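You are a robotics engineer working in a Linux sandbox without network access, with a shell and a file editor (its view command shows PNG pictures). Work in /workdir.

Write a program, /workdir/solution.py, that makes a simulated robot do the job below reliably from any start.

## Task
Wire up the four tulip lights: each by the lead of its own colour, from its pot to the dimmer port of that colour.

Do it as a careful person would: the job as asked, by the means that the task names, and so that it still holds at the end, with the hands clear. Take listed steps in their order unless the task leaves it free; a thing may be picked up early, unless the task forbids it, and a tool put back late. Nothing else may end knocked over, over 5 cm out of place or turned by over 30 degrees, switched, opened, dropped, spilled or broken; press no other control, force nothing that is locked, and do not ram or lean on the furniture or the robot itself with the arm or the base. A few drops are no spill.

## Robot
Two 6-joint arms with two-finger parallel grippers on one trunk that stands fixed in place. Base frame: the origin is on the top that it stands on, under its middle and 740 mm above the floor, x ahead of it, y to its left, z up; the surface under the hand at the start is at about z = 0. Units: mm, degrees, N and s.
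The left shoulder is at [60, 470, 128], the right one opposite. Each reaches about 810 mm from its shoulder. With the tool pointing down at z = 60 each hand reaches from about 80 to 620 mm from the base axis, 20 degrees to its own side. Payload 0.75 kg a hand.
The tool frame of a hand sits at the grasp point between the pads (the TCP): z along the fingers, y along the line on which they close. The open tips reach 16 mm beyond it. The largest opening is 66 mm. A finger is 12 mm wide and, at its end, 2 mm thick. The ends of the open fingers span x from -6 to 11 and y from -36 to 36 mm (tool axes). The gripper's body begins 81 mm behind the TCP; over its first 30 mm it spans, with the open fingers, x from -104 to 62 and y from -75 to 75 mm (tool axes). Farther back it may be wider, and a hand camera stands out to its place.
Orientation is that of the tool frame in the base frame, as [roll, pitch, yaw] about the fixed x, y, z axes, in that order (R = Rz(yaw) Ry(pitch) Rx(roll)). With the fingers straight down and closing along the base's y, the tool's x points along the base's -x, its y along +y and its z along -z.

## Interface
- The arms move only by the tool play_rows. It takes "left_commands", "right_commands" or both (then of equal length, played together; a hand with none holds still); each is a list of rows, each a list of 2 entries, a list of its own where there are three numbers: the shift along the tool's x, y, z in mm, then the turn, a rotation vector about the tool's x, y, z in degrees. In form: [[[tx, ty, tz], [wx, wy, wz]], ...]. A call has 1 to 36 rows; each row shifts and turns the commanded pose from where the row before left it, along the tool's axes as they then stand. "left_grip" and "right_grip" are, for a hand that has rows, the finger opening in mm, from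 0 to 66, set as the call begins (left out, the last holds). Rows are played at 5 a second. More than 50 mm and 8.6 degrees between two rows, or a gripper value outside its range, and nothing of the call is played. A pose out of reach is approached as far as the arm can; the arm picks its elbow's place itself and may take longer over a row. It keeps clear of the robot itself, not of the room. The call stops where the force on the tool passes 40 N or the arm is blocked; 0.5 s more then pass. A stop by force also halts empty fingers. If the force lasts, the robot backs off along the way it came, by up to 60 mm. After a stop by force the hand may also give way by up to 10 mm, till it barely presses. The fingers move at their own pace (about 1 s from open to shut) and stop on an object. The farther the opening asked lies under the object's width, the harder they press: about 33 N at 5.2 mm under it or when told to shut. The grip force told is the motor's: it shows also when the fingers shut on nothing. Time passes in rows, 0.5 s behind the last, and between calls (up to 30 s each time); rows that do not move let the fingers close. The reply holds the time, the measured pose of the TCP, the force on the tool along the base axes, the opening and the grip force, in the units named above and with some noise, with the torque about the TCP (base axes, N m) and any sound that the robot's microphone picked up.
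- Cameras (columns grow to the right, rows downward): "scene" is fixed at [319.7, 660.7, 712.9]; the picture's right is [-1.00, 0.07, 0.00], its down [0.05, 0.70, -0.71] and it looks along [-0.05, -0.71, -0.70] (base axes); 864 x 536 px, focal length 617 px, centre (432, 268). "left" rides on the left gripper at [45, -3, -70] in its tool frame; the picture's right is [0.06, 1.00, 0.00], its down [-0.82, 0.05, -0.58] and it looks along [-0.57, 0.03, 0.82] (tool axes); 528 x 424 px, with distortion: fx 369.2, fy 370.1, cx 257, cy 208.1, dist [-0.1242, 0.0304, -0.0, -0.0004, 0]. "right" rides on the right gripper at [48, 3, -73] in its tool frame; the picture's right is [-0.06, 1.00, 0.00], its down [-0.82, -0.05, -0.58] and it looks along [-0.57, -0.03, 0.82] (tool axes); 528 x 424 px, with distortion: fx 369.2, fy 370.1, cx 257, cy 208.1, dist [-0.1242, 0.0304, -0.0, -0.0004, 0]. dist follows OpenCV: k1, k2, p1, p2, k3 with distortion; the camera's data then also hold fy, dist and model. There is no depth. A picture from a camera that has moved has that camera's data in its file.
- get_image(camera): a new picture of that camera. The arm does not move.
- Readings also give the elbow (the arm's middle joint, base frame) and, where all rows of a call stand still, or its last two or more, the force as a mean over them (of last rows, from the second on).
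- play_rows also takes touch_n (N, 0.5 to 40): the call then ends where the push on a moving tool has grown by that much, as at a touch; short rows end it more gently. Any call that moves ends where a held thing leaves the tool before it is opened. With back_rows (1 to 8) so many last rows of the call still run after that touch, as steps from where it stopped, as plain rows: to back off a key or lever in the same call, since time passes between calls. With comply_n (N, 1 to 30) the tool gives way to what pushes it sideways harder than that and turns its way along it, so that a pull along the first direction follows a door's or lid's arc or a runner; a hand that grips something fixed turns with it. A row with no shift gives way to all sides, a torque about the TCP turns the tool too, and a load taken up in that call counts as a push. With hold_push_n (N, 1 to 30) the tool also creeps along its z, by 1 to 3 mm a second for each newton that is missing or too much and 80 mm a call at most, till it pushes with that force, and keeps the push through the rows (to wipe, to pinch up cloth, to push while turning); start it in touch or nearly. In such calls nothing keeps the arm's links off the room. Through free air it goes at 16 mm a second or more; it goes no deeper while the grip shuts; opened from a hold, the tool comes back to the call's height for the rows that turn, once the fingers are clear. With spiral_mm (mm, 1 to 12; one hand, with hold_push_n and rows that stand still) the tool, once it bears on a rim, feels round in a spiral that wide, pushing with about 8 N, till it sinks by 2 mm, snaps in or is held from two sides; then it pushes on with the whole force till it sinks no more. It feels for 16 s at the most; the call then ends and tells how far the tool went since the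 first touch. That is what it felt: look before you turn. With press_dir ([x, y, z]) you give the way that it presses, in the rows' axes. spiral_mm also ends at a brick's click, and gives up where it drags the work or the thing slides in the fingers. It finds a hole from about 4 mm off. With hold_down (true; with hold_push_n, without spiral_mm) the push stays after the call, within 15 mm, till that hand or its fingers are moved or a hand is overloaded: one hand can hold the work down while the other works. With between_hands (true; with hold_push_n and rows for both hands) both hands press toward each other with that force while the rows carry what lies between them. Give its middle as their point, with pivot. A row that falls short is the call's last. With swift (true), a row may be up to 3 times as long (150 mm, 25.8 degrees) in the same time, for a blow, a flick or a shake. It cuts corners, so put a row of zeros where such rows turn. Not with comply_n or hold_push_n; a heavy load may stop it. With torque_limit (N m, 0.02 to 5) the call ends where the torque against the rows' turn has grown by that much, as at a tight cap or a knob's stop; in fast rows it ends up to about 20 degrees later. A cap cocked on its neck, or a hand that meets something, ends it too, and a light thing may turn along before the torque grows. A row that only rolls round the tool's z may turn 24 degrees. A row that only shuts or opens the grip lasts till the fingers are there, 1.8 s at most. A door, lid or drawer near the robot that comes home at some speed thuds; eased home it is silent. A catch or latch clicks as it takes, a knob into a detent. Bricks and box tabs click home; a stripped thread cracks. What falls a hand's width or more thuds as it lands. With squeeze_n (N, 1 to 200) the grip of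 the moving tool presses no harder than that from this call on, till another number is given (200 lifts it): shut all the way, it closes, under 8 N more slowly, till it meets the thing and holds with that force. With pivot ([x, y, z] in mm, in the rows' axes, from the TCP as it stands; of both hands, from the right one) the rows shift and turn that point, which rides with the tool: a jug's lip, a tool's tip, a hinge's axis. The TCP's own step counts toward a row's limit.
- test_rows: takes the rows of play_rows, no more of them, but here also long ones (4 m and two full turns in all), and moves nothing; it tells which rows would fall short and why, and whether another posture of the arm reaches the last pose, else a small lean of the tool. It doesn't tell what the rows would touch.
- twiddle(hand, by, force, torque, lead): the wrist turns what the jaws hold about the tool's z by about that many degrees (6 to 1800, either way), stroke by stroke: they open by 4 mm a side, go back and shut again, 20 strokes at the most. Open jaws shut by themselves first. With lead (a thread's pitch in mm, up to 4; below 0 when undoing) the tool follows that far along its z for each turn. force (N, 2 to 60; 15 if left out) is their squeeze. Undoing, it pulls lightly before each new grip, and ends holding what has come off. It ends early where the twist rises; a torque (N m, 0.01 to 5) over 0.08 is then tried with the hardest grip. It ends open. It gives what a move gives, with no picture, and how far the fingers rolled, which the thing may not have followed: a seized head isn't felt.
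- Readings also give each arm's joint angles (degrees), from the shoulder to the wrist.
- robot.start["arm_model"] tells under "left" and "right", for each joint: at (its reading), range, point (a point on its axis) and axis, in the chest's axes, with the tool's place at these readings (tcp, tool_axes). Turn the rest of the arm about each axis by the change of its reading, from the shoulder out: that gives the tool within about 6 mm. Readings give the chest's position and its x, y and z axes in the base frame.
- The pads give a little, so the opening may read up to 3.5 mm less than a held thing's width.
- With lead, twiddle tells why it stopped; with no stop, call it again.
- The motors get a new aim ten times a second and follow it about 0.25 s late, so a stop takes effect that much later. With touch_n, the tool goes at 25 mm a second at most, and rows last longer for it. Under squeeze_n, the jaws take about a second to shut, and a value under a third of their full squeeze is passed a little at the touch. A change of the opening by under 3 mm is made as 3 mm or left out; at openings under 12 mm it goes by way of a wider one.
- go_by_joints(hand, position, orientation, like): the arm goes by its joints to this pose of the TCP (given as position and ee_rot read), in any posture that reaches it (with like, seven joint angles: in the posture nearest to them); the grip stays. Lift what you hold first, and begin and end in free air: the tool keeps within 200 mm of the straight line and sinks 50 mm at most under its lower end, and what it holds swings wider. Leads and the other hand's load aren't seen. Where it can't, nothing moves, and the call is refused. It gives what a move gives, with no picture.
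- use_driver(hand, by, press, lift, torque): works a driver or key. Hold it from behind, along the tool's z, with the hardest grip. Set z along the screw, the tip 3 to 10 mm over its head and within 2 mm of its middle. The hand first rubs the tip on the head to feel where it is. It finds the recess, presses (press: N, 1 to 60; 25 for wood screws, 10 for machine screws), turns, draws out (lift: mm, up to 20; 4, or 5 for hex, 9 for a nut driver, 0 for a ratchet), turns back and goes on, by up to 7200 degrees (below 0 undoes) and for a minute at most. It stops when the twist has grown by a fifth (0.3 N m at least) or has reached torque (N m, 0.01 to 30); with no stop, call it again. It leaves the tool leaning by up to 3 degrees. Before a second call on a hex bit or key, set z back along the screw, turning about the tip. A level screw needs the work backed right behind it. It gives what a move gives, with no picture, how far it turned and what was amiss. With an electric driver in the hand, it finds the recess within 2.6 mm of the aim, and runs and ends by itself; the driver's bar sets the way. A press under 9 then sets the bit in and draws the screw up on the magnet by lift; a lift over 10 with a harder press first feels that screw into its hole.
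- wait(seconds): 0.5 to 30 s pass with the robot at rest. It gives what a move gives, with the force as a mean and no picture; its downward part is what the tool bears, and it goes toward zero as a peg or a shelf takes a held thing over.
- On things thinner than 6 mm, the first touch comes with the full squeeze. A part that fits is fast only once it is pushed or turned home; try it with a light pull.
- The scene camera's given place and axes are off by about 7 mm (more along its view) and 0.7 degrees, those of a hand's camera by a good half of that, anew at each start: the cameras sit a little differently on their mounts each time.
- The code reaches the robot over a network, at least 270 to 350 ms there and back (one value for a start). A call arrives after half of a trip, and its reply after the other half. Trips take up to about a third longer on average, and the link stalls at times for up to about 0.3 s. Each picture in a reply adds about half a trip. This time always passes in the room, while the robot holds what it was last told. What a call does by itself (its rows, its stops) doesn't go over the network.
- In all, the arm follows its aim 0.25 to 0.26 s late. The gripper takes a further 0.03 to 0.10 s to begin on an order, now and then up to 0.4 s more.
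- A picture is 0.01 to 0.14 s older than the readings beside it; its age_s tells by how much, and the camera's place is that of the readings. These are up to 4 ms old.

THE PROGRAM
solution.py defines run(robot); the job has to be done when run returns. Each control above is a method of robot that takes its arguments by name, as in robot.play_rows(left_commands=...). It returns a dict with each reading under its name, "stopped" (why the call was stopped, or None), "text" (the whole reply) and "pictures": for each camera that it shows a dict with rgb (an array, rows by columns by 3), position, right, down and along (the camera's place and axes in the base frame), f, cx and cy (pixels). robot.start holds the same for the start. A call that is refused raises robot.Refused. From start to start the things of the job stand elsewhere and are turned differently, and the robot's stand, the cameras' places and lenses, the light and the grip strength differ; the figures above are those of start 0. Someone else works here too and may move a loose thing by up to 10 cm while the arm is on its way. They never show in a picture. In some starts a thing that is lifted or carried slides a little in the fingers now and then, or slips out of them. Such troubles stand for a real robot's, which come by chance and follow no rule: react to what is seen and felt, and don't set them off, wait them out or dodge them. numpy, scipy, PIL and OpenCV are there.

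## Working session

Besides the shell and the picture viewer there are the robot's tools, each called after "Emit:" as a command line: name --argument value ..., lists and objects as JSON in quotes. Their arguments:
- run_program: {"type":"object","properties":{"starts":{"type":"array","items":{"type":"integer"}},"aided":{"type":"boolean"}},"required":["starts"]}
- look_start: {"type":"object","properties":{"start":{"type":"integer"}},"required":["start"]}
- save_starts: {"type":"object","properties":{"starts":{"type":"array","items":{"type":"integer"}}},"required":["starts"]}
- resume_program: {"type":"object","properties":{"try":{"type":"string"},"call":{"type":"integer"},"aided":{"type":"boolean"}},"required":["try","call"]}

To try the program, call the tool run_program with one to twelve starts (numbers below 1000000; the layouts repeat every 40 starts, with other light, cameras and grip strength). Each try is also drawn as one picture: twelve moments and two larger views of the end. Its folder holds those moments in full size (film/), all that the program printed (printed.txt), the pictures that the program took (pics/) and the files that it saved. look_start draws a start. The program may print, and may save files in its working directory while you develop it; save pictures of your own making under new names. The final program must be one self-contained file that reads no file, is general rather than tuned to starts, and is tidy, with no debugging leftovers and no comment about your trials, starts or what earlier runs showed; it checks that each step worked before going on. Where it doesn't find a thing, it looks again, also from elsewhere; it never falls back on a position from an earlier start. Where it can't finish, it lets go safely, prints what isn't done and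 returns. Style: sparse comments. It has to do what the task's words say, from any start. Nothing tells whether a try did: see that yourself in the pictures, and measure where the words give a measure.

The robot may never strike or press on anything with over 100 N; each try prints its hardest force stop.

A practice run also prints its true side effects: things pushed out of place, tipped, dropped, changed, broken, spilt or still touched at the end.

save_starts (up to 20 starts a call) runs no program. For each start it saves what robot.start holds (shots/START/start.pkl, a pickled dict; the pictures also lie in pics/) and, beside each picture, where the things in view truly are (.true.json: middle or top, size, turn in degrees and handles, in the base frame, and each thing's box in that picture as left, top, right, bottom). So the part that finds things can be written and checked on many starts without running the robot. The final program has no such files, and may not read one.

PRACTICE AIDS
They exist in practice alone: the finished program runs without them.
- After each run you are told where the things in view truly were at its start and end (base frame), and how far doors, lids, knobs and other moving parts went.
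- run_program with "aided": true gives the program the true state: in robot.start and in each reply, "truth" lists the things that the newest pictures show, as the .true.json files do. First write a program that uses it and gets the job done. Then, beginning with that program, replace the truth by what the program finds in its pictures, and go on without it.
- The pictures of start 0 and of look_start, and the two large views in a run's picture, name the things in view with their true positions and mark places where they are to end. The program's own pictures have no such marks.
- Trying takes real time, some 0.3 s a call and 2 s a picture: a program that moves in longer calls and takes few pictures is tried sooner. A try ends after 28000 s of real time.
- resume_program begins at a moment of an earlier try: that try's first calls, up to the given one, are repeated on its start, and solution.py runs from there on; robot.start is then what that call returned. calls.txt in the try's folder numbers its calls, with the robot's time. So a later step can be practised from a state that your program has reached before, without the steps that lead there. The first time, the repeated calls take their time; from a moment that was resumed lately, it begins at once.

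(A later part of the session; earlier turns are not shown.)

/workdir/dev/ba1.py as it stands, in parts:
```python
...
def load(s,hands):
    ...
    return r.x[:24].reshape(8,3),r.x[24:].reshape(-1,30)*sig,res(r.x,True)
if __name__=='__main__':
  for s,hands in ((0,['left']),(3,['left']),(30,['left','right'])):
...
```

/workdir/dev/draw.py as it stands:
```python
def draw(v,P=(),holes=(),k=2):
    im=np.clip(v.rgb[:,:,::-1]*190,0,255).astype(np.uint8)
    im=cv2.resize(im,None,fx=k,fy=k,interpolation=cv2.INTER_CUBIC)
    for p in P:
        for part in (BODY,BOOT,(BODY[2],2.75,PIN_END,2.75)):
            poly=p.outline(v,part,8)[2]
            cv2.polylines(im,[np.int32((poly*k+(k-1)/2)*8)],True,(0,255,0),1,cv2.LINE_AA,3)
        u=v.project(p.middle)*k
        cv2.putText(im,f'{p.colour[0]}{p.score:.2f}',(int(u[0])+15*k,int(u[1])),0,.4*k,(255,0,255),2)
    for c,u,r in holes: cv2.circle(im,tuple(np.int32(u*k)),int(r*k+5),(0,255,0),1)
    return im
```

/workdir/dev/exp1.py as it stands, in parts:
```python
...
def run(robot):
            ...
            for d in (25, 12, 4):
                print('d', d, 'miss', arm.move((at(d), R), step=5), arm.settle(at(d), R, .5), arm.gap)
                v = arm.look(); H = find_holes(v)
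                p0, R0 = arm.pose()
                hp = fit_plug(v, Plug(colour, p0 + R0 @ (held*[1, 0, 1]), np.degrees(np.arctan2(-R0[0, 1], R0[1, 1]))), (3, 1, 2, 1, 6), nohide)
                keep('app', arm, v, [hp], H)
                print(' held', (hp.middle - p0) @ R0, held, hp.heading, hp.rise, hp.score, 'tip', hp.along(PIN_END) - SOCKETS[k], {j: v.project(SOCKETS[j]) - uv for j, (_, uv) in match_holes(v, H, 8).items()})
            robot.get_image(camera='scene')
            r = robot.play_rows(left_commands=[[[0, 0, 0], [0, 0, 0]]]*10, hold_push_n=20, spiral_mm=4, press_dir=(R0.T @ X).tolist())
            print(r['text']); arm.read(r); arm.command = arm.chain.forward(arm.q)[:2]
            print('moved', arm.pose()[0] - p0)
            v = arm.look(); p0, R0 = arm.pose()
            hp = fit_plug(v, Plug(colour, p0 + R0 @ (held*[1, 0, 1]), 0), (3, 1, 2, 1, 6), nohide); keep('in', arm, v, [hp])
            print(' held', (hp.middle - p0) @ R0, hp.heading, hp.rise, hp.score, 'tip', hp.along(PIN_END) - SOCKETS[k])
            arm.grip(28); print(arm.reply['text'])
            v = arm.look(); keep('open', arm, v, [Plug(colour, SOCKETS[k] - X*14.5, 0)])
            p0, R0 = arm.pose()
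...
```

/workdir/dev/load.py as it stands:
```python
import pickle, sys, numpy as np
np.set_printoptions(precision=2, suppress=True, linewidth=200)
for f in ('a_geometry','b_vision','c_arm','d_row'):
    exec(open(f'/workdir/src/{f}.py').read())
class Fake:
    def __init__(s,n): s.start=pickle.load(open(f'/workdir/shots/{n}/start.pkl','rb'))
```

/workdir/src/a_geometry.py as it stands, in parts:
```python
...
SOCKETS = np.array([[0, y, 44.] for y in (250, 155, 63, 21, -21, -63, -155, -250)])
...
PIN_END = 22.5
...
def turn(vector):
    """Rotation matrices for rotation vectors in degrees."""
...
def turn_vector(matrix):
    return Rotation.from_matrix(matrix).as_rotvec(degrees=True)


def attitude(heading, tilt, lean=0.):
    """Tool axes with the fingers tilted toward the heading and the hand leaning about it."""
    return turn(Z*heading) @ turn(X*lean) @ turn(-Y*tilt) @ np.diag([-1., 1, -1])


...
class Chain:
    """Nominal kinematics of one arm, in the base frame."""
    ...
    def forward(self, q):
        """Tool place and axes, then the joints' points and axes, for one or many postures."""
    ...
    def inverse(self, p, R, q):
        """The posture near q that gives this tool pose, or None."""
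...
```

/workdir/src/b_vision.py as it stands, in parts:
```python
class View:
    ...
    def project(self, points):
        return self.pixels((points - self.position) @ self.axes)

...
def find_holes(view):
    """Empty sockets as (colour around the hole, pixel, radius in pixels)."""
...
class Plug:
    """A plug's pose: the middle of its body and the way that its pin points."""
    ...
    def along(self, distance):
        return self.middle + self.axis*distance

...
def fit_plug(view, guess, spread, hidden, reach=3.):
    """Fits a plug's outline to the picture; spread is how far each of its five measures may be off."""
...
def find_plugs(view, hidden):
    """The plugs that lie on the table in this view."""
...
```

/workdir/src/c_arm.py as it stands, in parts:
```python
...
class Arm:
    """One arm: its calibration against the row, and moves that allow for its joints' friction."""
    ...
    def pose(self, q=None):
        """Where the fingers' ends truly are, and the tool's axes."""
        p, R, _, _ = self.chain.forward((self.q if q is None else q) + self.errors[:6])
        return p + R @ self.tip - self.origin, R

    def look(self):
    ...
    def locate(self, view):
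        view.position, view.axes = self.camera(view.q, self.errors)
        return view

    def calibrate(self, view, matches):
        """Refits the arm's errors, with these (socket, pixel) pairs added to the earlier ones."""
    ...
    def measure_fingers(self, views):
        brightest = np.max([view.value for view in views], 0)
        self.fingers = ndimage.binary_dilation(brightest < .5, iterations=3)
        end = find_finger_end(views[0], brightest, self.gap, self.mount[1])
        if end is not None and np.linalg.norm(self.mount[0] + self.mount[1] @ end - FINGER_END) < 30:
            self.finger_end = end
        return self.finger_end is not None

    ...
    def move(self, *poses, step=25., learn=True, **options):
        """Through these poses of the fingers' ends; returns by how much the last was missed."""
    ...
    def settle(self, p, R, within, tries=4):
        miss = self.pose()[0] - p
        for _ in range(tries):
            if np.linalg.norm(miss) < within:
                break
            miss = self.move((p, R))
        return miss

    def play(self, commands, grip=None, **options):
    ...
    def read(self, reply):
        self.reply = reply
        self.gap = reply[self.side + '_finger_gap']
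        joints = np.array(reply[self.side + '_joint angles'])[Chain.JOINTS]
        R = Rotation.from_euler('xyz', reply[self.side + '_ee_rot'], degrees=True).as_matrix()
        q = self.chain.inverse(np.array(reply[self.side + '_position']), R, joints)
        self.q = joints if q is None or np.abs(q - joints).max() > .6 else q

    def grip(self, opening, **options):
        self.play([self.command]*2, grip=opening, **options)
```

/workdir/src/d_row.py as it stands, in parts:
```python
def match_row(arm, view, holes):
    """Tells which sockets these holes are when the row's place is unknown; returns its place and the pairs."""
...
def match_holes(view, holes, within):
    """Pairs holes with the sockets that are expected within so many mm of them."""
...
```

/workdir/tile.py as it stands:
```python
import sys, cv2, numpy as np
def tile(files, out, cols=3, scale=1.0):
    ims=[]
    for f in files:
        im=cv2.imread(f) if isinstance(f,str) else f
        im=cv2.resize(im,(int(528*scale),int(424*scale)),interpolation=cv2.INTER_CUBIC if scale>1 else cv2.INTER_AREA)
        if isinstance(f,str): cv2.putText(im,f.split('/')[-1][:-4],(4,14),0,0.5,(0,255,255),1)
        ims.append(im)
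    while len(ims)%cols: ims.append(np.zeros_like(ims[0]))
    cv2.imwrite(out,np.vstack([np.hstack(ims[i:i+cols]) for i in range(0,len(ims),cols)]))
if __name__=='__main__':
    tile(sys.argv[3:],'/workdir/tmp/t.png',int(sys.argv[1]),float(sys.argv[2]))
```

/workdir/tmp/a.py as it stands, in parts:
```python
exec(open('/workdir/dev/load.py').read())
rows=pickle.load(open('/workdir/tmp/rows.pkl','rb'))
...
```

View /workdir/tmp/t.png

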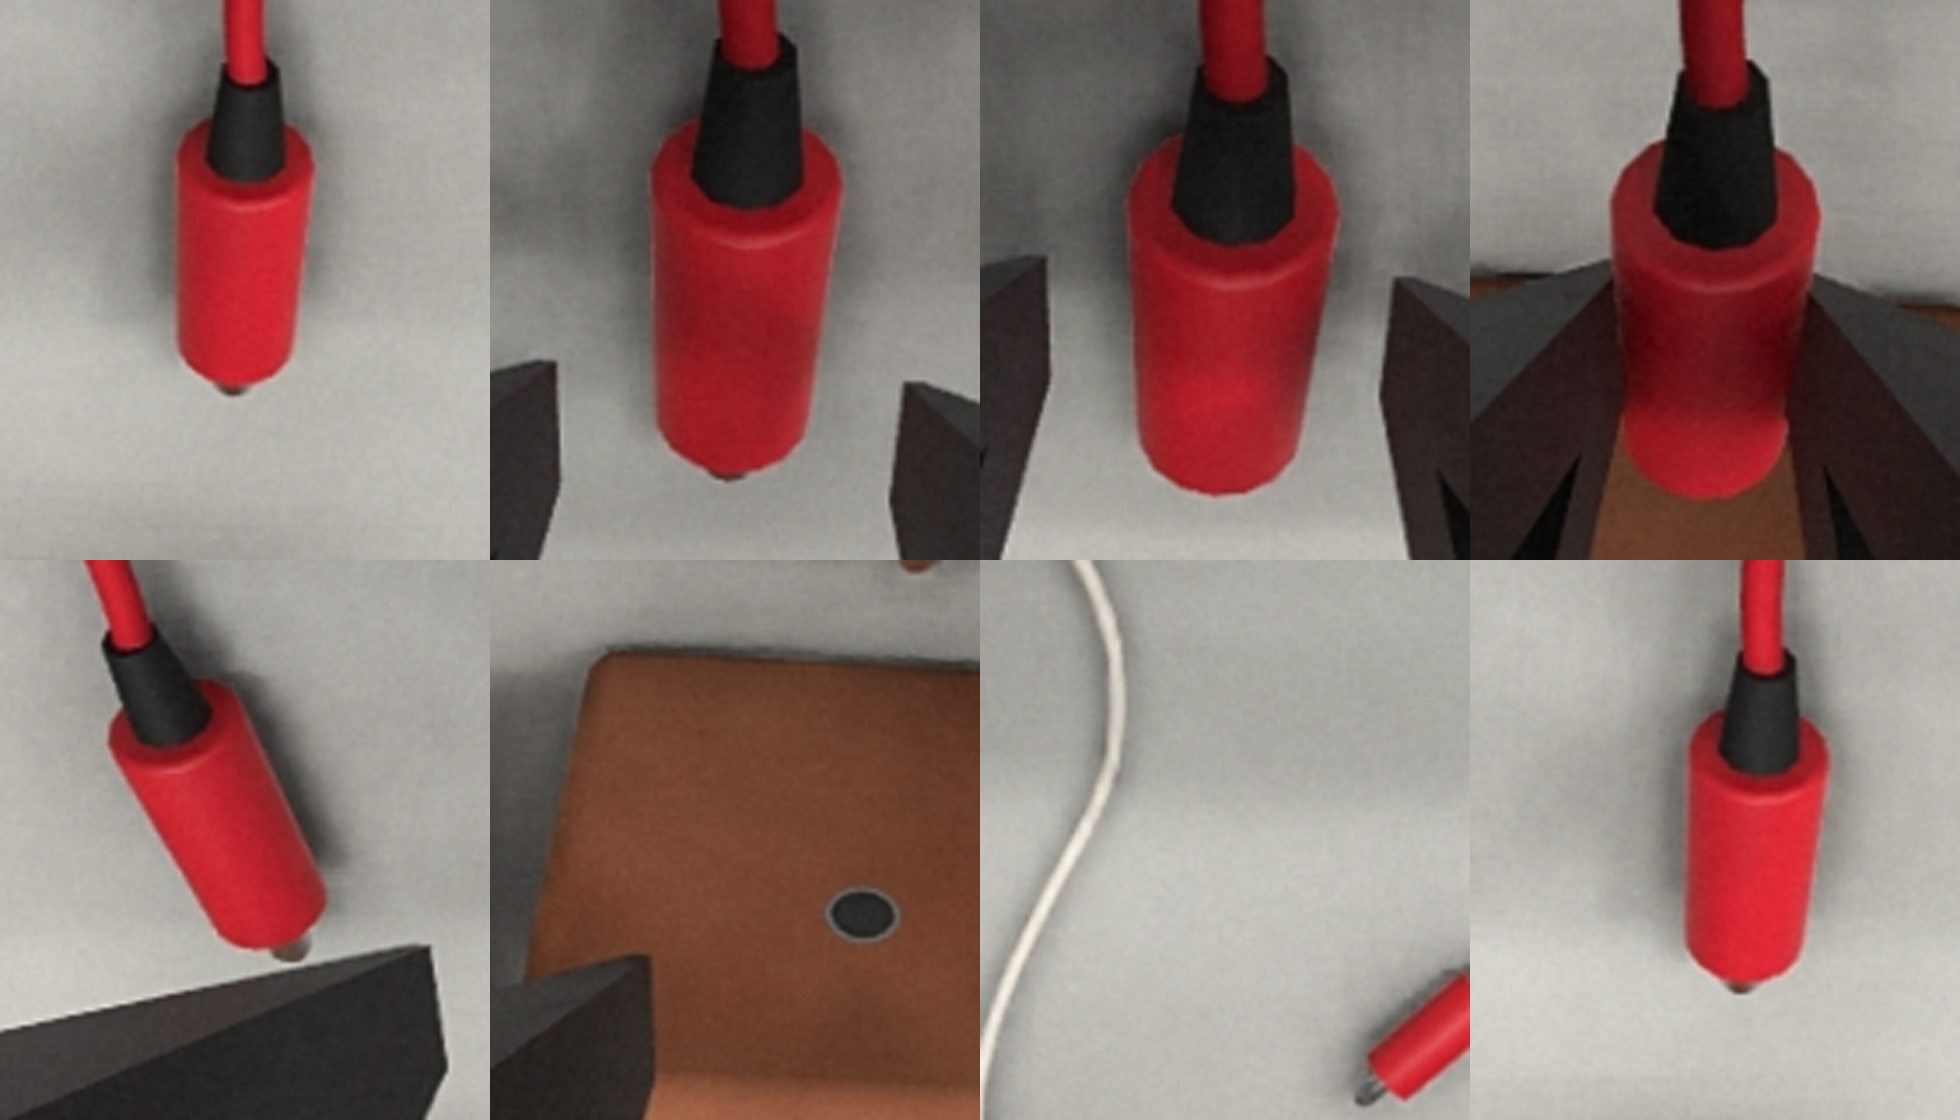

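```bash
cd /workdir; cat > dev/common.py <<'E'

import pickle, os
np.set_printoptions(precision=2, suppress=True, linewidth=200)
exec(open('/workdir/dev/draw.py').read())
class Spy:
    def __init__(s, robot): s.r = robot; s.start = robot.start; s.Refused = robot.Refused; s.n = 0; s.log = []; s.truth = None
    def __getattr__(s, name):
        def f(**k):
            r = getattr(s.r, name)(**k); s.n += 1
            s.log.append((name, k, {a: b for a, b in r.items() if a != 'pictures'}))
            s.truth = r.get('truth')
            for l in r.get('text', '').split('\n'):
                if not l.startswith(('left_', 'right_', 'chest', 'time_s', 'stops so', 'left joints', 'right joints')) and name != 'get_image': print('   >>', s.n, l)
            return r
        return f
V = []
def keep(tag, arm, v, P=(), H=()):
    cv2.imwrite(f'v{len(V):02d}_{tag}.png', draw(v, P, H)); V.append((tag, arm.side, v, P, arm.gap, arm.pose(), arm.errors.copy()))
def dump(robot):
    pickle.dump(([(t, h, {k: getattr(v, k) for k in ('position', 'axes', 'q', 'rgb', 'focal', 'centre', 'dist')}, [p.__dict__ for p in P], g, ps, e) for t, h, v, P, g, ps, e in V], robot.log), open('views.pkl', 'wb'))
def save_state(robot, arms, extra=None):
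    pickle.dump(([{k: v for k, v in a.__dict__.items() if k not in ('robot', 'chain')} for a in arms], [a.chain.__dict__ for a in arms], extra), open(f'state{robot.n}.pkl', 'wb'))
    print('STATE', robot.n)
def load_state(robot, path):
    ds, cs, extra = pickle.load(open(path, 'rb')); arms = []
    for d, c in zip(ds, cs):
        a = Arm.__new__(Arm); a.__dict__ = d; a.robot = robot; a.chain = Chain.__new__(Chain); a.chain.__dict__ = c; arms.append(a)
    return arms, extra
def truth(robot, colour, near):
    T = [t for t in (robot.truth or []) if t['name'] == colour + ' plug']
    if not T: return None
    t = min(T, key=lambda t: np.linalg.norm(np.array(t['centre']) - near))
    return t['centre'], t.get('yaw'), t.get('tilt'), t.get('foot_top_z')
def setup(robot, sides=(0,)):
    arms = Arm(robot, 'left'), Arm(robot, 'right')
    down = attitude(0, 0)
    for a in arms[::-1]:
        p, R = a.pose()
        a.move(*([([300, p[1], p[2]], R)] if p[0] > 305 else []), ([320, a.sign*400, 290], down))
    for i in sides:
        arm = arms[i]; s = arm.sign
        arm.move(([220, s*100, 260], down), ([215, -20, 200], attitude(0, 5)))
        v = arm.look(); H = find_holes(v); views = [v]
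        o, m = match_row(arm, v, H)
        arm.errors[12:] = arm.expected[12:] = o
        arm.calibrate(v, m); keep('first', arm, v, (), H)
        for p, hd, t in (([-190, s*70, 130], -s*5, 15), ([-110, s*30, 60], 0, 30), ([-150, s*200, 120], -s*15, 10), ([-110, s*200, 50], 0, 30), ([-120, s*110, 110], s*10, 20)):
            arm.move((p, attitude(hd, t)))
            v = arm.look(); H = find_holes(v); views.append(v)
            m = match_holes(v, H, 18)
            arm.calibrate(v, [(k, uv) for k, (_, uv) in m.items()]); keep('cal', arm, v, (), H)
        print('fingers', arm.measure_fingers(views), arm.finger_end, arm.tip)
        arm.calibrate(v, []); print(arm.errors, arm.tip)
        arm.views = views
        if i != sides[-1]: arm.move((np.array([320, s*400, 290]) - arm.origin, down))
    return arms
def recal(arm, v, within=5):
    H = find_holes(v); m = match_holes(v, H, within)
    res = {k: v.project(SOCKETS[k]) - uv for k, (_, uv) in m.items()}
    if m: arm.calibrate(v, [(k, uv) for k, (_, uv) in m.items()])
    return H, res
E
cat > dev/exp2.py <<'E'
def run(robot):
    robot = Spy(robot)
    try: go(robot)
    finally: dump(robot)
def go(robot):
    arms = setup(robot); arm = arms[0]; colour, k = 'red', 0
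    P = [p for w in arm.views for p in find_plugs(arm.locate(w), arm.fingers) if p.colour == colour]
    del arm.views
    plug = max(P, key=lambda p: p.middle[1])
    for n in range(1):
        R = attitude(plug.heading, 30)
        arm.move((plug.along(-25) + 40*Z, R))
        v = arm.look(); print(recal(arm, v)[1]); P = find_plugs(v, arm.fingers); keep('hover', arm, v, P)
        plug = min(P, key=lambda p: np.linalg.norm(p.middle - plug.middle))
        plug = fit_plug(v, Plug(colour, plug.middle*[1, 1, 0] + 7*Z, plug.heading), (5, 5, .01, 12, .01), arm.fingers)
        print('plug', plug.middle + arm.origin, plug.heading, plug.rise, plug.score, truth(robot, colour, plug.middle + arm.origin))
    R = attitude(plug.heading, 30)
    g = plug.along(6)*[1, 1, 0] + 3*Z
    print('miss', arm.move((g + 16*Z, R), grip=26, step=10), arm.settle(g + 16*Z, R, .7))
    print('miss', arm.move((g, R), step=4), arm.reply['left_ft_force'])
    arm.grip(0)
    v = arm.look(); print(recal(arm, v)[1])
    nohide = np.zeros(v.value.shape, bool)
    plug = fit_plug(v, plug, (5, 5, .01, 12, .01), nohide); keep('shut', arm, v, [plug])
    p0, R0 = arm.pose()
    held = (plug.middle - p0) @ R0
    print('shut', p0, arm.gap, held, plug.middle + arm.origin, plug.heading, plug.score, truth(robot, colour, plug.middle + arm.origin))
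    arm.move((g + 50*Z, R), step=10)
    R = attitude(0, 30)
    at = lambda d: SOCKETS[k] - X*(PIN_END + d) - R @ held
    tip = lambda: arm.pose()[0] + arm.pose()[1] @ (held + X*PIN_END @ R) - SOCKETS[k]
    arm.move((at(45) + 10*Z, R), step=15)
    for d in (25, 12):
        print('d', d, 'miss', arm.move((at(d), R), step=5), arm.gap)
        v = arm.look(); H, res = recal(arm, v)
        p0, R0 = arm.pose()
        hp = fit_plug(v, Plug(colour, p0 + R0 @ held, np.degrees(np.arctan2(-R0[0, 1], R0[1, 1]))), (3, 1, 2, 1, 6), nohide)
        keep('app', arm, v, [hp], H)
        print(' held', (hp.middle - p0) @ R0, held, hp.heading, hp.rise, hp.score, 'tip', hp.along(PIN_END) - SOCKETS[k], tip(), res, truth(robot, colour, hp.middle + arm.origin))
    for n in range(5):
        miss = arm.move((at(3), R), step=3); print('approach', miss, tip(), arm.lag[arm.rising*1, range(6)], arm.rising*1)
        if np.linalg.norm(tip()[1:]) < .5: break
        arm.move((at(20), R), step=10)
    save_state(robot, arms, (held,))
    for n in range(12):
        p, Rc = arm.command
        arm.play([(p + X*2.5, Rc), (p + X*2.5, Rc), (p + X*2.5, Rc)])
        v = arm.look(); p0, R0 = arm.pose()
        hp = fit_plug(v, Plug(colour, p0 + R0 @ held, np.degrees(np.arctan2(-R0[0, 1], R0[1, 1]))), (3, 1, 2, 1, 6), nohide)
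        keep('push', arm, v, [hp])
        print('push', n, 'tip', tip(), 'F', arm.reply['left_mean force'], 'held', (hp.middle - p0) @ R0, round(hp.rise, 1), truth(robot, colour, hp.middle + arm.origin))
        if arm.reply['left_mean force'][0] < -32 or abs(hp.rise) > 20: break
    arm.grip(28)
    p0, R0 = arm.pose()
    arm.move((p0 + [-15, 0, 30], R0), step=10)
    v = arm.look(); keep('back', arm, v, [Plug(colour, SOCKETS[k] - X*14.5, 0)])
    robot.get_image(camera='scene')
E
cat > build.sh <<'E'
cat src/a_geometry.py src/b_vision.py src/c_arm.py src/d_row.py dev/common.py $1 > solution.py
E
sh build.sh dev/exp2.py
```

```text
(no output)
```

Emit:
run_program --starts '[1]' --aided true

```text
start 1: the program ran to its end; ended at 81 s after 55 calls; force stops 0; side effects: none; picture: runs/008_start1/film.png
truly, at the start (base frame, mm): red lead middle [196.0, 272.0, 3.0]; red plug middle [308.0, 297.0, 7.0], turned -95.0 degrees; red plug middle [301.0, 225.0, 7.0], turned -95.0 degrees; white lead middle [249.0, 95.0, 3.0]; white plug middle [362.0, 115.0, 7.0], turned -98.0 degrees; white plug middle [351.0, 44.0, 7.0], turned -98.0 degrees; yellow lead middle [227.0, -104.0, 3.0]; yellow plug middle [320.0, -38.0, 7.0], turned -73.0 degrees; yellow plug middle [341.0, -107.0, 7.0], turned -73.0 degrees; blue lead middle [205.0, -231.0, 3.0]; blue plug middle [309.0, -184.0, 7.0], turned -84.0 degrees; blue plug middle [317.0, -255.0, 7.0], turned -84.0 degrees
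truly, at the end (base frame, mm): red lead middle [239.0, 272.0, 11.0]; red plug middle [381.0, 280.0, 43.0], turned -89.0 degrees; red plug middle [301.0, 224.0, 7.0], turned -92.0 degrees; white lead middle [249.0, 95.0, 3.0]; white plug middle [362.0, 115.0, 7.0], turned -98.0 degrees; white plug middle [351.0, 44.0, 7.0], turned -98.0 degrees; yellow lead middle [227.0, -104.0, 3.0]; yellow plug middle [320.0, -38.0, 7.0], turned -73.0 degrees; yellow plug middle [341.0, -107.0, 7.0], turned -73.0 degrees; blue lead middle [205.0, -231.0, 3.0]; blue plug middle [309.0, -184.0, 7.0], turned -84.0 degrees; blue plug middle [317.0, -255.0, 7.0], turned -84.0 degrees
fingers True [ -2.51 -19.81  98.43] [ 4.24  0.18 17.55]
[  0.51   0.18   0.06  -2.02  -0.5    1.09   2.26   3.93   0.14  -0.14   0.16   0.06 401.05  31.32  -1.02] [ 4.08  0.1  16.94]
{0: array([-0.5 , -0.16])}
plug [308.6  298.59   5.77] -5.2812545002873605 -7.654010790936083e-05 0.4353345024601864 ([308.0, 297.0, 7.0], -95.0, 90, [0.0, 14.0])
miss [ 2.21 -3.47  1.54] [ 0.   -0.52 -0.26]
miss [-0.88  0.84  0.33] [1.4, -2.1, 4.8]
{0: array([-0.27,  0.3 ])}
shut [-88.97 267.27   2.24] 12.5 [ 1.51 -0.03 -6.34] [308.05 299.24   5.69] -4.576308571679931 0.3724378961488494 ([308.0, 297.0, 7.0], -95.0, 90, [0.0, 14.0])
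d 25 miss [ 0.38 -3.35  0.38] 12.5
 held [-0.88  0.14 -1.57] [ 1.51 -0.03 -6.34] -0.5492822663844663 1.696099940368591 0.7646305763143186 tip [-19.67  -4.    -1.84] [-24.12  -4.08   0.53] {0: array([-0.94, -0.01])} ([354.0, 276.0, 45.0], -90.0, 91, [37.0, 52.0])
d 12 miss [1.06 0.19 0.97] 12.5
 held [-0.75  0.12 -1.77] [ 1.51 -0.03 -6.34] -0.01039449186603747 1.5456709352568985 0.7081066833040034 tip [-6.14 -0.32 -1.87] [-10.38  -0.44   0.39] {} ([368.0, 280.0, 45.0], -90.0, 91, [37.0, 52.0])
approach [ 0.29 -1.15 -0.49] [-2.71 -1.12 -0.51] [-0.29  0.65 -0.4  -0.2  -0.17 -0.18] [0 1 0 1 0 0]
approach [0.24 0.93 0.18] [-2.74  1.02  0.09] [ 0.01  0.71 -0.31 -0.95 -0.23  0.47] [0 1 0 1 0 0]
approach [-0.05  0.59  0.35] [-3.07  0.61  0.42] [-0.08  0.81 -0.45 -0.39 -0.3  -0.12] [0 1 0 1 0 0]
approach [ 0.16  0.21 -0.6 ] [-2.84  0.13 -0.63] [ 0.01  0.71 -0.45 -0.46 -0.2   0.24] [0 1 0 1 0 0]
approach [ 0.14 -0.03 -0.12] [-2.85  0.06 -0.17] [ 0.16  0.7  -0.38 -0.95 -0.12  0.52] [0 1 0 1 0 0]
STATE 39
push 0 tip [ 0.01 -0.23  0.48] F [-10.86, 6.62, 4.07] held [-0.78  0.15 -1.67] 1.6 ([378.0, 280.0, 45.0], -90.0, 91, [37.0, 52.0])
push 1 tip [0.89 0.13 0.26] F [-15.4, 8.17, 6.21] held [-0.73  0.16 -1.78] 1.6 ([379.0, 280.0, 45.0], -90.0, 91, [37.0, 52.0])
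push 2 tip [2.14 0.01 0.26] F [-20.6, 12.29, 6.7] held [-0.7   0.17 -1.88] 1.7 ([380.0, 280.0, 45.0], -89.0, 91, [37.0, 52.0])
push 3 tip [ 3.22 -0.03 -0.21] F [-24.07, 11.79, 7.27] held [-0.79  0.14 -1.76] 2.9 ([381.0, 280.0, 44.0], -89.0, 92, [37.0, 52.0])
push 4 tip [ 3.43 -0.26 -0.98] F [-28.35, 13.05, 9.01] held [-0.66  0.14 -1.97] 4.3 ([381.0, 280.0, 44.0], -89.0, 93, [35.0, 52.0])
push 5 tip [ 3.8   0.01 -1.65] F [-33.0, 14.44, 9.36] held [-0.51  0.14 -2.19] 5.9 ([381.0, 280.0, 43.0], -89.0, 95, [34.0, 52.0])
```

```bash
cd /workdir/runs/008_start1; ls; python3 ../../tile.py 3 1.2 v07*.png v09*.png v10*.png v13*.png v15*.png v16*.png; python3 - <<'E'
import cv2,glob,pickle
a=cv2.imread('/workdir/tmp/t.png'); b=cv2.imread(sorted(glob.glob('pics/*scene.png'))[-1])
import numpy as np
c=np.zeros((536,a.shape[1],3),np.uint8); c[:,:864]=b
c[:,900:1764]=cv2.resize(b[300:434,100:316],None,fx=4,fy=4,interpolation=cv2.INTER_CUBIC)
cv2.imwrite('/workdir/tmp/t.png',np.vstack([a,c]))
V,log=pickle.load(open('views.pkl','rb'))
print(log[39][2]['text']); print(log[-1][2]['truth']); print(log[39][2].keys())
E
```

```text
calls.txt
film
film.png
pics
printed.txt
solution.py
state39.pkl
v00_first.png
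v01_cal.png
v02_cal.png
v03_cal.png
v04_cal.png
v05_cal.png
v06_hover.png
v07_shut.png
v08_app.png
v09_app.png
v10_push.png
v11_push.png
v12_push.png
v13_push.png
v14_push.png
v15_push.png
v16_back.png
views.pkl
time_s: 64.8
left_position: [377.0, 284.8, 54.9]
left_ee_rot: [-179.5, 29.1, -178.4]
left_ft_force: [-9.9, 6.8, 5.6]
left_mean force: [-10.86, 6.62, 4.07]
left_torque: [0.2, 0.14, 0.26]
left_finger_gap: 12.5
left_grasp_force: 33.4
left_joint angles: [40.3, 0.6, 0.0, 130.7, -37.4, 31.4, 71.1]
left_elbow: [108.1, 430.0, 427.0]
right_position: [321.5, -404.7, 314.7]
right_ee_rot: [178.5, 1.2, -179.9]
right_ft_force: [0.5, 1.0, 0.2]
right_mean force: [1.55, 0.54, 0.45]
right_torque: [-0.01, -0.01, -0.05]
right_finger_gap: 66.0
right_grasp_force: 0.2
right_joint angles: [13.2, -15.8, 0.0, 90.1, 1.2, 104.3, 13.3]
right_elbow: [36.1, -476.1, 432.9]
left joints allow a turn about the tool's z of: [240.0, -100.0]
chest position: [0.1, -0.1, 128.0]
chest axes: [[1.0, 0.0, 0.0], [0.0, 1.0, 0.0], [0.0, 0.0, 1.0]]
[{'name': 'red lead', 'centre': [239.0, 272.0, 11.0], 'corners': [[173.0, 284.0, 2.0], [173.0, 230.0, 2.0], [360.0, 279.0, 42.0], [360.0, 279.0, 42.0]], 'top_z': 42.0}, {'name': 'red plug', 'centre': [381.0, 280.0, 43.0], 'size': [14.0, 14.0, 48.0], 'yaw': -89.0, 'tilt': 94, 'foot_top_z': [34.0, 52.0]}, {'name': 'red plug', 'centre': [301.0, 224.0, 7.0], 'size': [14.0, 14.0, 48.0], 'yaw': -92.0, 'tilt': 90, 'foot_top_z': [0.0, 14.0]}, {'name': 'white lead', 'centre': [249.0, 95.0, 3.0], 'corners': [[193.0, 62.0, 2.0], [330.0, 47.0, 7.0], [340.0, 118.0, 7.0], [201.0, 140.0, 2.0]], 'top_z': 7.0}, {'name': 'white plug', 'centre': [362.0, 115.0, 7.0], 'size': [14.0, 14.0, 48.0], 'yaw': -98.0, 'tilt': 90, 'foot_top_z': [0.0, 14.0]}, {'name': 'white plug', 'centre': [351.0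, 44.0, 7.0], 'size': [14.0, 14.0, 48.0], 'yaw': -98.0, 'tilt': 90, 'foot_top_z': [0.0, 14.0]}, {'name': 'yellow lead', 'centre': [227.0, -104.0, 3.0], 'corners': [[167.0, -76.0, 2.0], [191.0, -156.0, 2.0], [320.0, -113.0, 7.0], [300.0, -45.0, 7.0]], 'top_z': 7.0}, {'name': 'yellow plug', 'centre': [320.0, -38.0, 7.0], 'size': [14.0, 14.0, 48.0], 'yaw': -73.0, 'tilt': 90, 'foot_top_z': [0.0, 14.0]}, {'name': 'yellow plug', 'centre': [341.0, -107.0, 7.0], 'size': [14.0, 14.0, 48.0], 'yaw': -73.0, 'tilt': 90, 'foot_top_z': [0.0, 14.0]}, {'name': 'blue lead', 'centre': [205.0, -231.0, 3.0], 'corners': [[148.0, -200.0, 2.0], [165.0, -281.0, 2.0], [295.0, -258.0, 7.0], [288.0, -186.0, 7.0]], 'top_z': 7.0}, {'name': 'blue plug', 'centre': [309.0, -184.0, 7.0], 'size': [14.0, 14.0, 48.0], 'yaw': -84.0, 'tilt': 90, 'foot_top_z': [0.0, 14.0]}, {'name': 'blue plug', 'centre': [317.0, -255.0, 7.0], 'size': [14.0, 14.0, 48.0], 'yaw': -84.0, 'tilt': 90, 'foot_top_z': [0.0, 14.0]}]
dict_keys(['stopped', 'text', 'time_s', 'left_position', 'left_ee_rot', 'left_ft_force', 'left_mean force', 'left_torque', 'left_finger_gap', 'left_grasp_force', 'left_joint angles', 'left_elbow', 'right_position', 'right_ee_rot', 'right_ft_force', 'right_mean force', 'right_torque', 'right_finger_gap', 'right_grasp_force', 'right_joint angles', 'right_elbow', "left joints allow a turn about the tool's z of", 'chest position', 'chest axes', 'truth'])
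```

View /workdir/tmp/t.png

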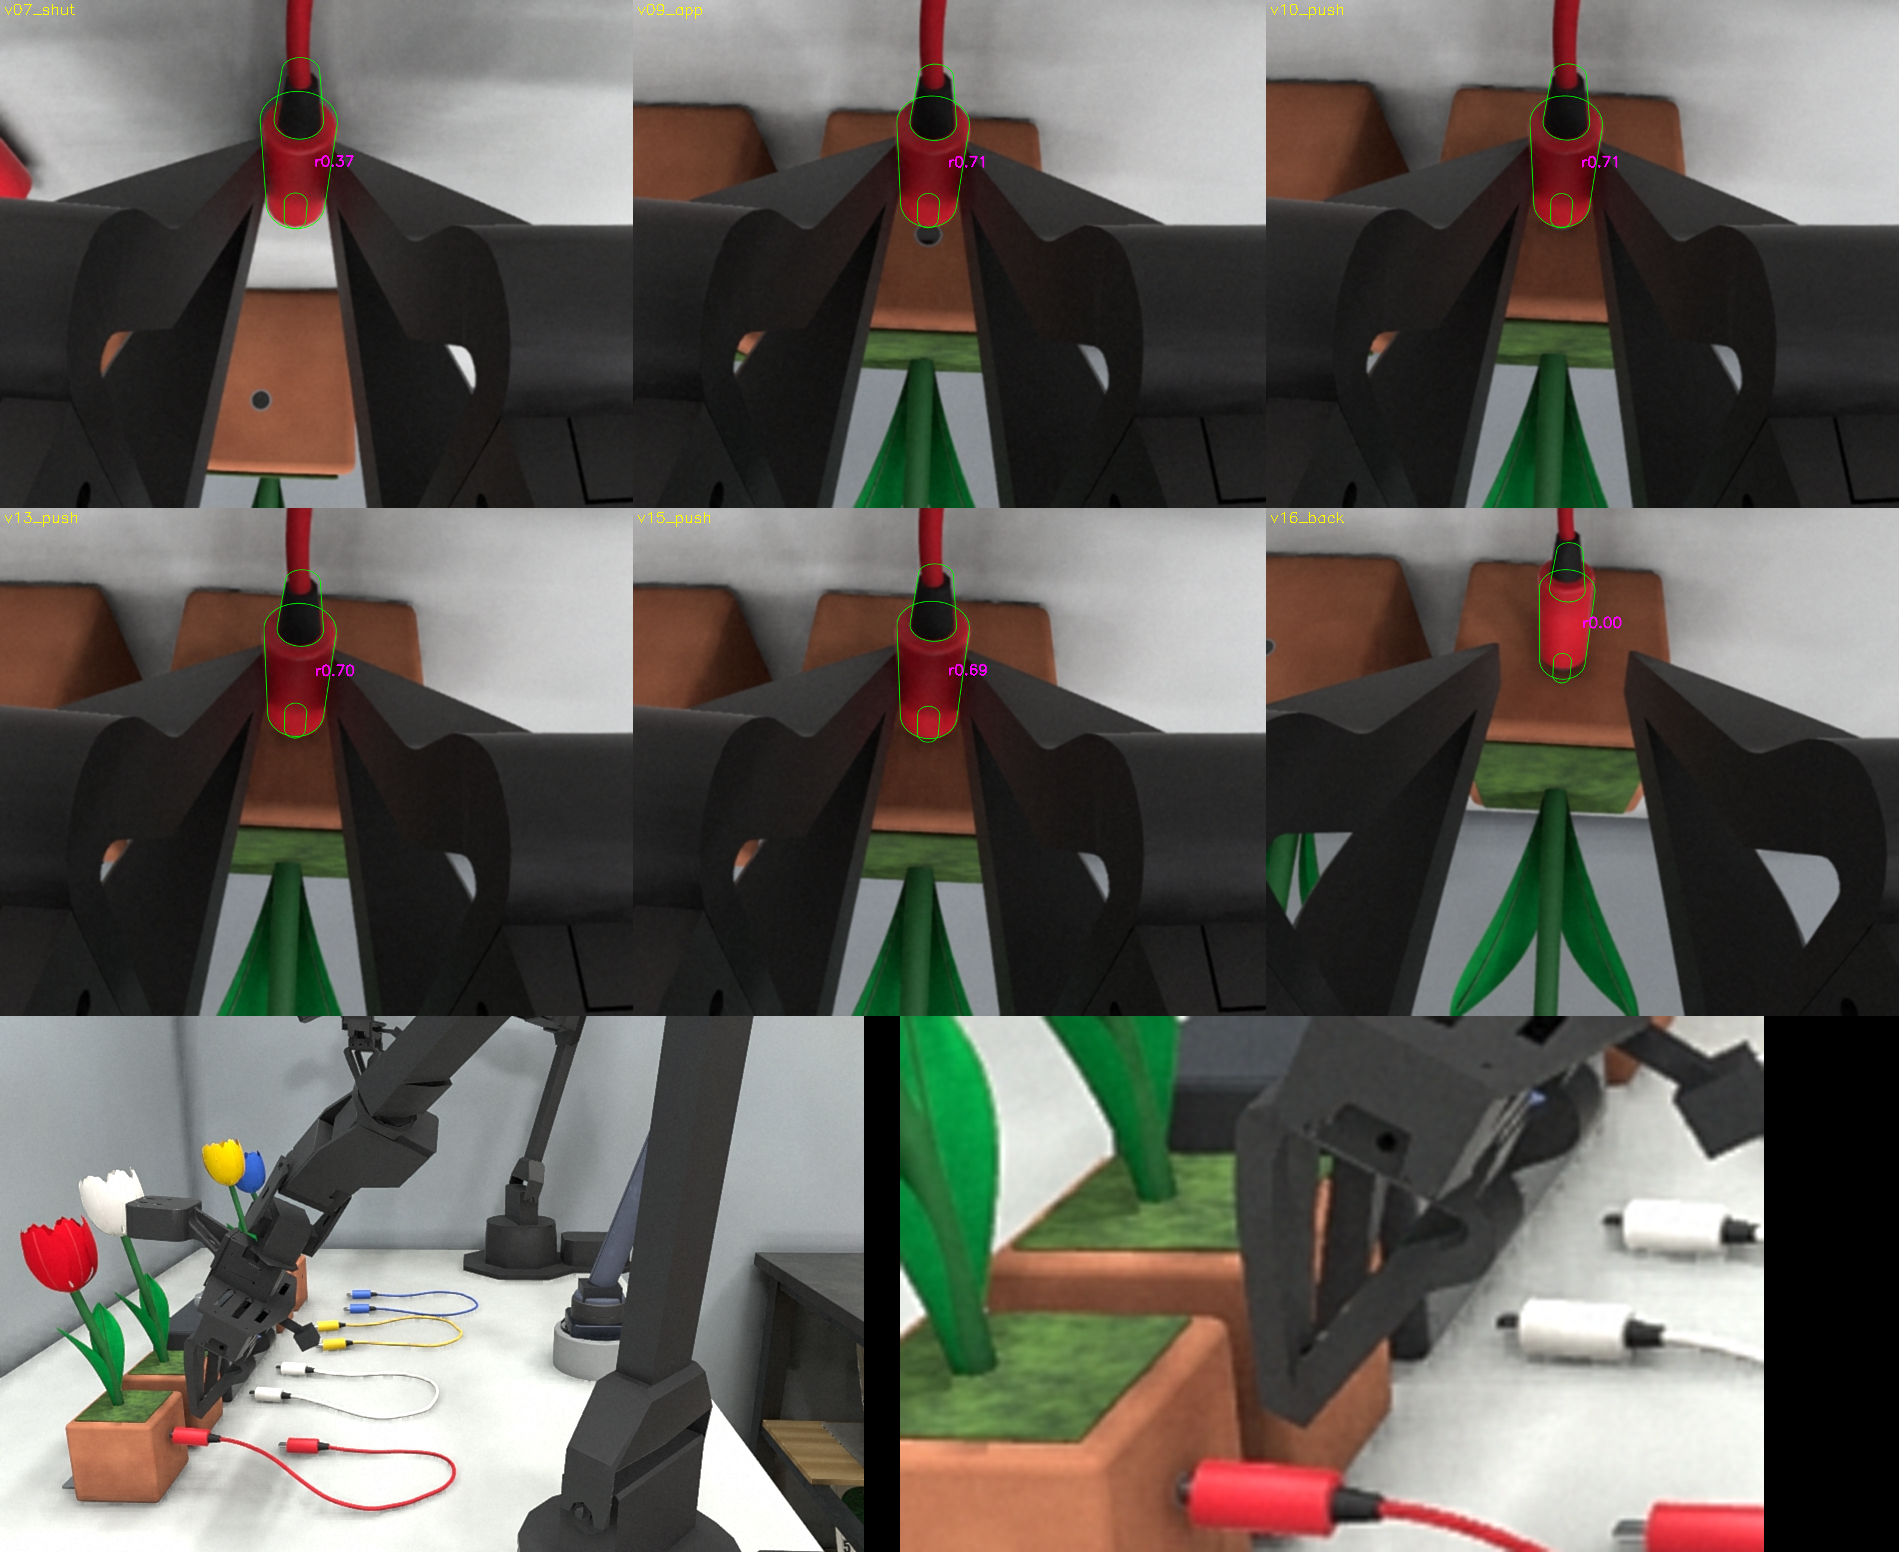

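```bash
cd /workdir; cat > dev/stiff.py <<'E'
exec(open('/workdir/dev/load.py').read())
def replay(run, n, side='left'):
    V,log=pickle.load(open(f'/workdir/runs/{run}/views.pkl','rb'))
    a=Arm(Fake(n),side); p,R=a.command; out=[]; qc=a.q.copy()
    for i,(name,k,r) in enumerate(log):
        if name!='play_rows' or side+'_commands' not in k: continue
        for t,w in k[side+'_commands']:
            p=p+R@np.array(t); R=R@turn(w)
        a.read(r)
        qc=a.chain.inverse(p,R,a.q)
        tcp,Rt,pts,ax=a.chain.forward(a.q)
        F=np.array(r.get(side+'_mean force',r[side+'_ft_force'])); T=np.array(r[side+'_torque'])
        tau=np.cross(ax,tcp-pts)@F/1000+ax@T
        out.append((i+1,a.q.copy(),qc-a.q,tau,F,T))
    return out
if __name__=='__main__':
    o=replay('008_start1',1)
    for i,q,d,tau,F,T in o: print(i,q.round(1),d,tau,F)
    D=np.array([x[2] for x in o]); T=np.array([x[3] for x in o])
    for j in range(6):
        c=np.polyfit(D[:,j],T[:,j],1); print(j,c,np.std(np.polyval(c,D[:,j])-T[:,j]))
E
python3 dev/stiff.py
```

```text
2 [ 14.3 -15.1  90.7   0.9 104.1  14.4] [ 0.27 -0.71 -0.75 -0.47  0.23  0.1 ] [ 0.02  1.97  1.79 -0.01 -0.54  0.06] [ 1.  -0.6 -7.7]
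3 [ 74.3  35.   40.   -5.3 103.8  72.8] [-0.04 -0.02  0.54  0.2  -0.7   0.17] [-0.33  3.37  6.1   0.19  4.72 -0.07] [ -6.8  24.  -11.5]
5 [ 75.1   6.7  99.5 -13.2  70.1  74.2] [-0.   -1.62  1.05  0.13 -0.64  0.21] [ 0.87 -0.13 -4.63 -0.07 -2.9   0.  ] [  3.5 -15.6   1.6]
7 [ 73.1  20.2  97.8 -32.3  57.4  89.8] [-0.12  0.45 -0.28 -0.11 -0.46  0.12] [-0.57  0.99  4.78  0.95  2.92  0.04] [-6.1 13.3  0.1]
9 [ 55.5 -12.9 122.6  -6.1  61.7  43.3] [-0.33 -0.71  0.12  0.3   0.76 -0.57] [ 0.47 -0.18 -4.09  0.04 -2.85  0.04] [  6.6 -11.   -0.1]
11 [ 61.4  -4.5 133.6 -38.5  42.7  90.1] [ 0.38  0.89  0.45 -0.38 -0.14  0.03] [-0.01 -1.99 -2.59 -0.53 -0.21  0.04] [ 1.5 -2.3  6.5]
13 [ 65.9   5.8 105.5 -19.6  65.8  83.1] [ 0.04  1.   -1.09  0.56  0.57 -0.48] [-1.21  1.03  4.65  0.2   2.44 -0.01] [-4.3 12.7 -3.1]
15 [ 52.4 -15.8 146.6 -39.   35.4  78.6] [-0.   -1.02  0.81  0.03 -0.   -0.66] [ 1.39 -0.37 -4.19 -0.19 -2.11  0.11] [  5.6 -11.6  -0.9]
17 [ 46.8  -6.7 144.7 -46.   27.1  82.2] [-0.09  0.66 -0.26 -0.77 -0.25  0.34] [-0.3   0.41  3.87  0.57  1.73  0.02] [-9.1  6.7  2.9]
18 [ 46.4  -7.1 145.7 -46.9  26.3  82.4] [ 0.2  -1.03  0.6  -0.67  0.31  0.39] [ 1.03  0.01 -3.56 -0.24 -1.6   0.07] [ 6.7 -9.5 -3. ]
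19 [ 46.5  -7.1 145.6 -46.3  26.9  83. ] [ 0.29 -0.98 -0.3   0.07  0.52 -0.15] [-0.74  2.17  2.34  0.27  0.3   0.04] [ 1.2  2.7 -7.8]
20 [ 46.8  -6.9 145.5 -47.8  27.   82.5] [ 0.19  0.45 -0.3   0.32  0.22 -0.69] [-0.98  0.18  2.55  0.29  1.43  0.08] [-4.4  6.3  2.1]
21 [ 46.9  -6.9 145.5 -47.1  26.9  82.6] [ 0.06 -1.11 -0.28  0.38  0.2  -0.83] [-0.3   2.51  1.75  0.18 -0.08 -0.03] [ 2.5 -0.1 -9.5]
22 [ 47.   -4.  146.7 -54.4  24.6  91.2] [-0.19  0.62  0.43  0.58 -0.16 -0.88] [ 0.07 -1.47 -2.04 -0.26 -0.02  0.05] [ 1.4 -2.1  4.8]
23 [ 46.9  -3.8 146.7 -53.6  24.5  90.3] [-0.13  0.5   0.44 -0.19 -0.06  0.02] [ 0.42 -1.41 -0.33 -0.04  0.14 -0.04] [-3.43  0.6   5.96]
25 [ 46.4 -13.6 143.  -35.3  33.6  69.2] [ 0.14 -0.63 -0.53 -0.32  0.23  0.03] [-0.09  2.63  2.63  0.38  0.05  0.  ] [  0.9   0.3 -10.1]
26 [ 46.8  -6.6 136.9 -36.9  34.9  75.4] [ 0.27  1.06 -0.99 -0.41  0.79  0.37] [-1.04  0.67  3.82  0.42  1.67  0.02] [-6.1  8.5 -0.6]
27 [ 44.   -2.1 134.3 -39.5  32.1  75.8] [-0.15  0.93 -0.86 -0.08  0.24 -0.07] [-0.51  0.54  4.11  0.63  2.08  0.07] [-9.3  7.   1.7]
29 [ 41.8  -0.8 132.5 -38.5  31.9  73.1] [-0.05  0.98 -0.73 -0.27  0.18  0.11] [-0.33  0.78  4.48  0.58  2.04 -0.03] [-10.1   7.    0.7]
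31 [ 40.9   0.6 130.9 -37.9  31.9  71.8] [-0.29  0.65 -0.4  -0.2  -0.17 -0.18] [-0.38  0.69  4.09  0.48  1.99 -0.05] [-9.2  6.4  1. ]
32 [ 43.   -1.6 134.  -38.5  32.4  74.4] [ 0.28 -0.78  0.21 -0.55  0.61  0.27] [ 0.37  0.44 -3.88 -0.43 -2.29  0.06] [11.1 -7.8 -5.1]
33 [ 40.4   0.3 131.1 -37.   31.6  70.9] [ 0.01  0.71 -0.31 -0.95 -0.23  0.47] [-0.27  0.98  4.31  0.53  2.03 -0.04] [-9.4  6.   0.3]
34 [ 43.   -1.6 133.4 -38.9  32.7  74.7] [ 0.35 -0.91  0.62 -0.64  0.15  0.29] [ 0.56  0.56 -3.62 -0.38 -2.27  0.05] [10.4 -7.9 -5.2]
35 [ 40.8   0.2 131.3 -38.3  31.6  72.1] [-0.08  0.81 -0.45 -0.39 -0.3  -0.12] [-0.26  0.57  4.03  0.5   2.   -0.05] [-9.6  6.1  1.5]
36 [ 42.9  -1.8 133.8 -38.9  32.4  74.2] [ 0.51 -0.88  0.61 -0.7   0.02  0.81] [ 0.79  0.12 -4.07 -0.37 -2.19  0.07] [ 9.9 -8.9 -3.4]
37 [ 40.6   0.4 131.2 -37.7  31.4  71.2] [ 0.01  0.71 -0.45 -0.46 -0.2   0.24] [-0.49  0.8   4.39  0.5   2.17 -0.02] [-9.7  6.8  0.9]
38 [ 43.1  -1.6 133.8 -38.9  32.2  74.8] [ 0.4  -0.98  0.54 -0.8   0.07  0.71] [ 0.37  0.42 -3.45 -0.37 -2.04  0.05] [ 9.9 -7.1 -4.5]
39 [ 40.5   0.3 131.1 -37.3  31.4  71.3] [ 0.16  0.7  -0.38 -0.95 -0.12  0.52] [-0.31  0.53  4.15  0.49  2.07 -0.04] [-9.9  6.5  1.6]
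40 [ 40.2   0.6 130.7 -37.5  31.4  71.1] [ 0.14  0.75 -0.36 -0.6  -0.22  0.22] [-0.35 -0.32  3.7   0.62  2.1   0.13] [-10.86   6.62   4.07]
42 [ 40.1   0.7 130.6 -37.4  31.3  70.9] [-0.09  0.97 -0.68 -0.49 -0.16 -0.11] [ 0.17 -0.92  4.57  0.66  2.43 -0.  ] [-15.4    8.17   6.21]
44 [ 40.    0.8 130.4 -37.4  31.3  71. ] [-0.28  1.1  -0.88 -0.33 -0.23 -0.69] [-0.03 -0.98  6.53  0.93  3.1   0.02] [-20.6   12.29   6.7 ]
46 [ 39.8   1.1 130.1 -36.6  31.4  70. ] [-0.36  1.15 -0.93 -0.85 -0.38 -0.14] [ 0.73 -0.99  7.26  1.26  3.25  0.07] [-24.07  11.79   7.27]
48 [ 39.7   1.2 130.  -36.3  31.4  69.8] [-0.57  1.31 -1.22 -0.96 -0.47 -0.37] [ 1.17 -1.32  8.28  1.5   3.66  0.04] [-28.35  13.05   9.01]
50 [ 39.6   1.4 129.8 -36.   31.5  69.5] [-0.77  1.41 -1.44 -1.11 -0.59 -0.54] [ 1.58 -1.1   9.87  1.83  4.24  0.06] [-33.    14.44   9.36]
52 [ 39.5   1.5 129.6 -35.2  31.8  68.7] [-0.69  1.38 -1.27 -1.9  -0.89  0.24] [-0.21  0.92  1.71  0.2   0.44 -0.01] [-2.27  2.27 -2.34]
53 [ 41.5  -4.3 129.4 -31.4  37.6  65.3] [ 0.38 -1.05 -0.27 -0.32  0.03  0.08] [-0.26  3.21  2.66  0.33  0.07  0.  ] [  1.2   0.5 -10.1]
0 [-0.57  0.03] 0.6370883025052927
1 [-0.58  0.53] 1.1626536987759843
2 [-5.01  0.75] 2.275357719357245
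3 [-0.29  0.22] 0.5098744489341833
4 [-2.19  0.76] 1.88294275641374
5 [-0.01  0.02] 0.046592367516733874
```

```bash
cd /workdir; cat > dev/exp3.py <<'E'
def run(robot):
    robot = Spy(robot)
    try: go(robot)
    finally: dump(robot)
def go(robot):
    arms, (held,) = load_state(robot, '/workdir/runs/008_start1/state39.pkl'); arm = arms[0]; colour, k = 'red', 0
    R = attitude(0, 30)
    tip = lambda: arm.pose()[0] + arm.pose()[1] @ (held + X*PIN_END @ R) - SOCKETS[k]
    print(tip()); arm.read(robot.start); print(tip())
    nohide = np.zeros((424, 528), bool)
    def report(n):
        v = arm.look(); p0, R0 = arm.pose()
        hp = fit_plug(v, Plug(colour, p0 + R0 @ held, np.degrees(np.arctan2(-R0[0, 1], R0[1, 1]))), (3, 1, 2, 1, 6), nohide)
        keep('push', arm, v, [hp])
        print('push', n, round(arm.reply['time_s'], 1), 'tip', tip(), 'turn', turn_vector(R0 @ R.T), 'F', arm.reply['left_mean force'], arm.reply['left_ft_force'], 'held', (hp.middle - p0) @ R0, round(hp.rise, 1), truth(robot, colour, hp.middle + arm.origin))
    for f in (6, 12, 18, 24, 30):
        R0 = arm.pose()[1]
        r = robot.play_rows(left_commands=[[[0, 0, 0], [0, 0, 0]]]*12, hold_push_n=f, comply_n=2, press_dir=(R0.T @ X).tolist())
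        arm.read(r); report(f)
    arm.command = arm.chain.forward(arm.q)[:2]
    arm.grip(28)
    p0, R0 = arm.pose()
    arm.move((p0 + [-15, 0, 30], R0), step=10)
    v = arm.look(); keep('back', arm, v, [Plug(colour, SOCKETS[k] - X*14.5, 0)])
    print(truth(robot, colour, SOCKETS[k] + arm.origin))
    robot.get_image(camera='scene')
E
sh build.sh dev/exp3.py
```

```text
(no output)
```

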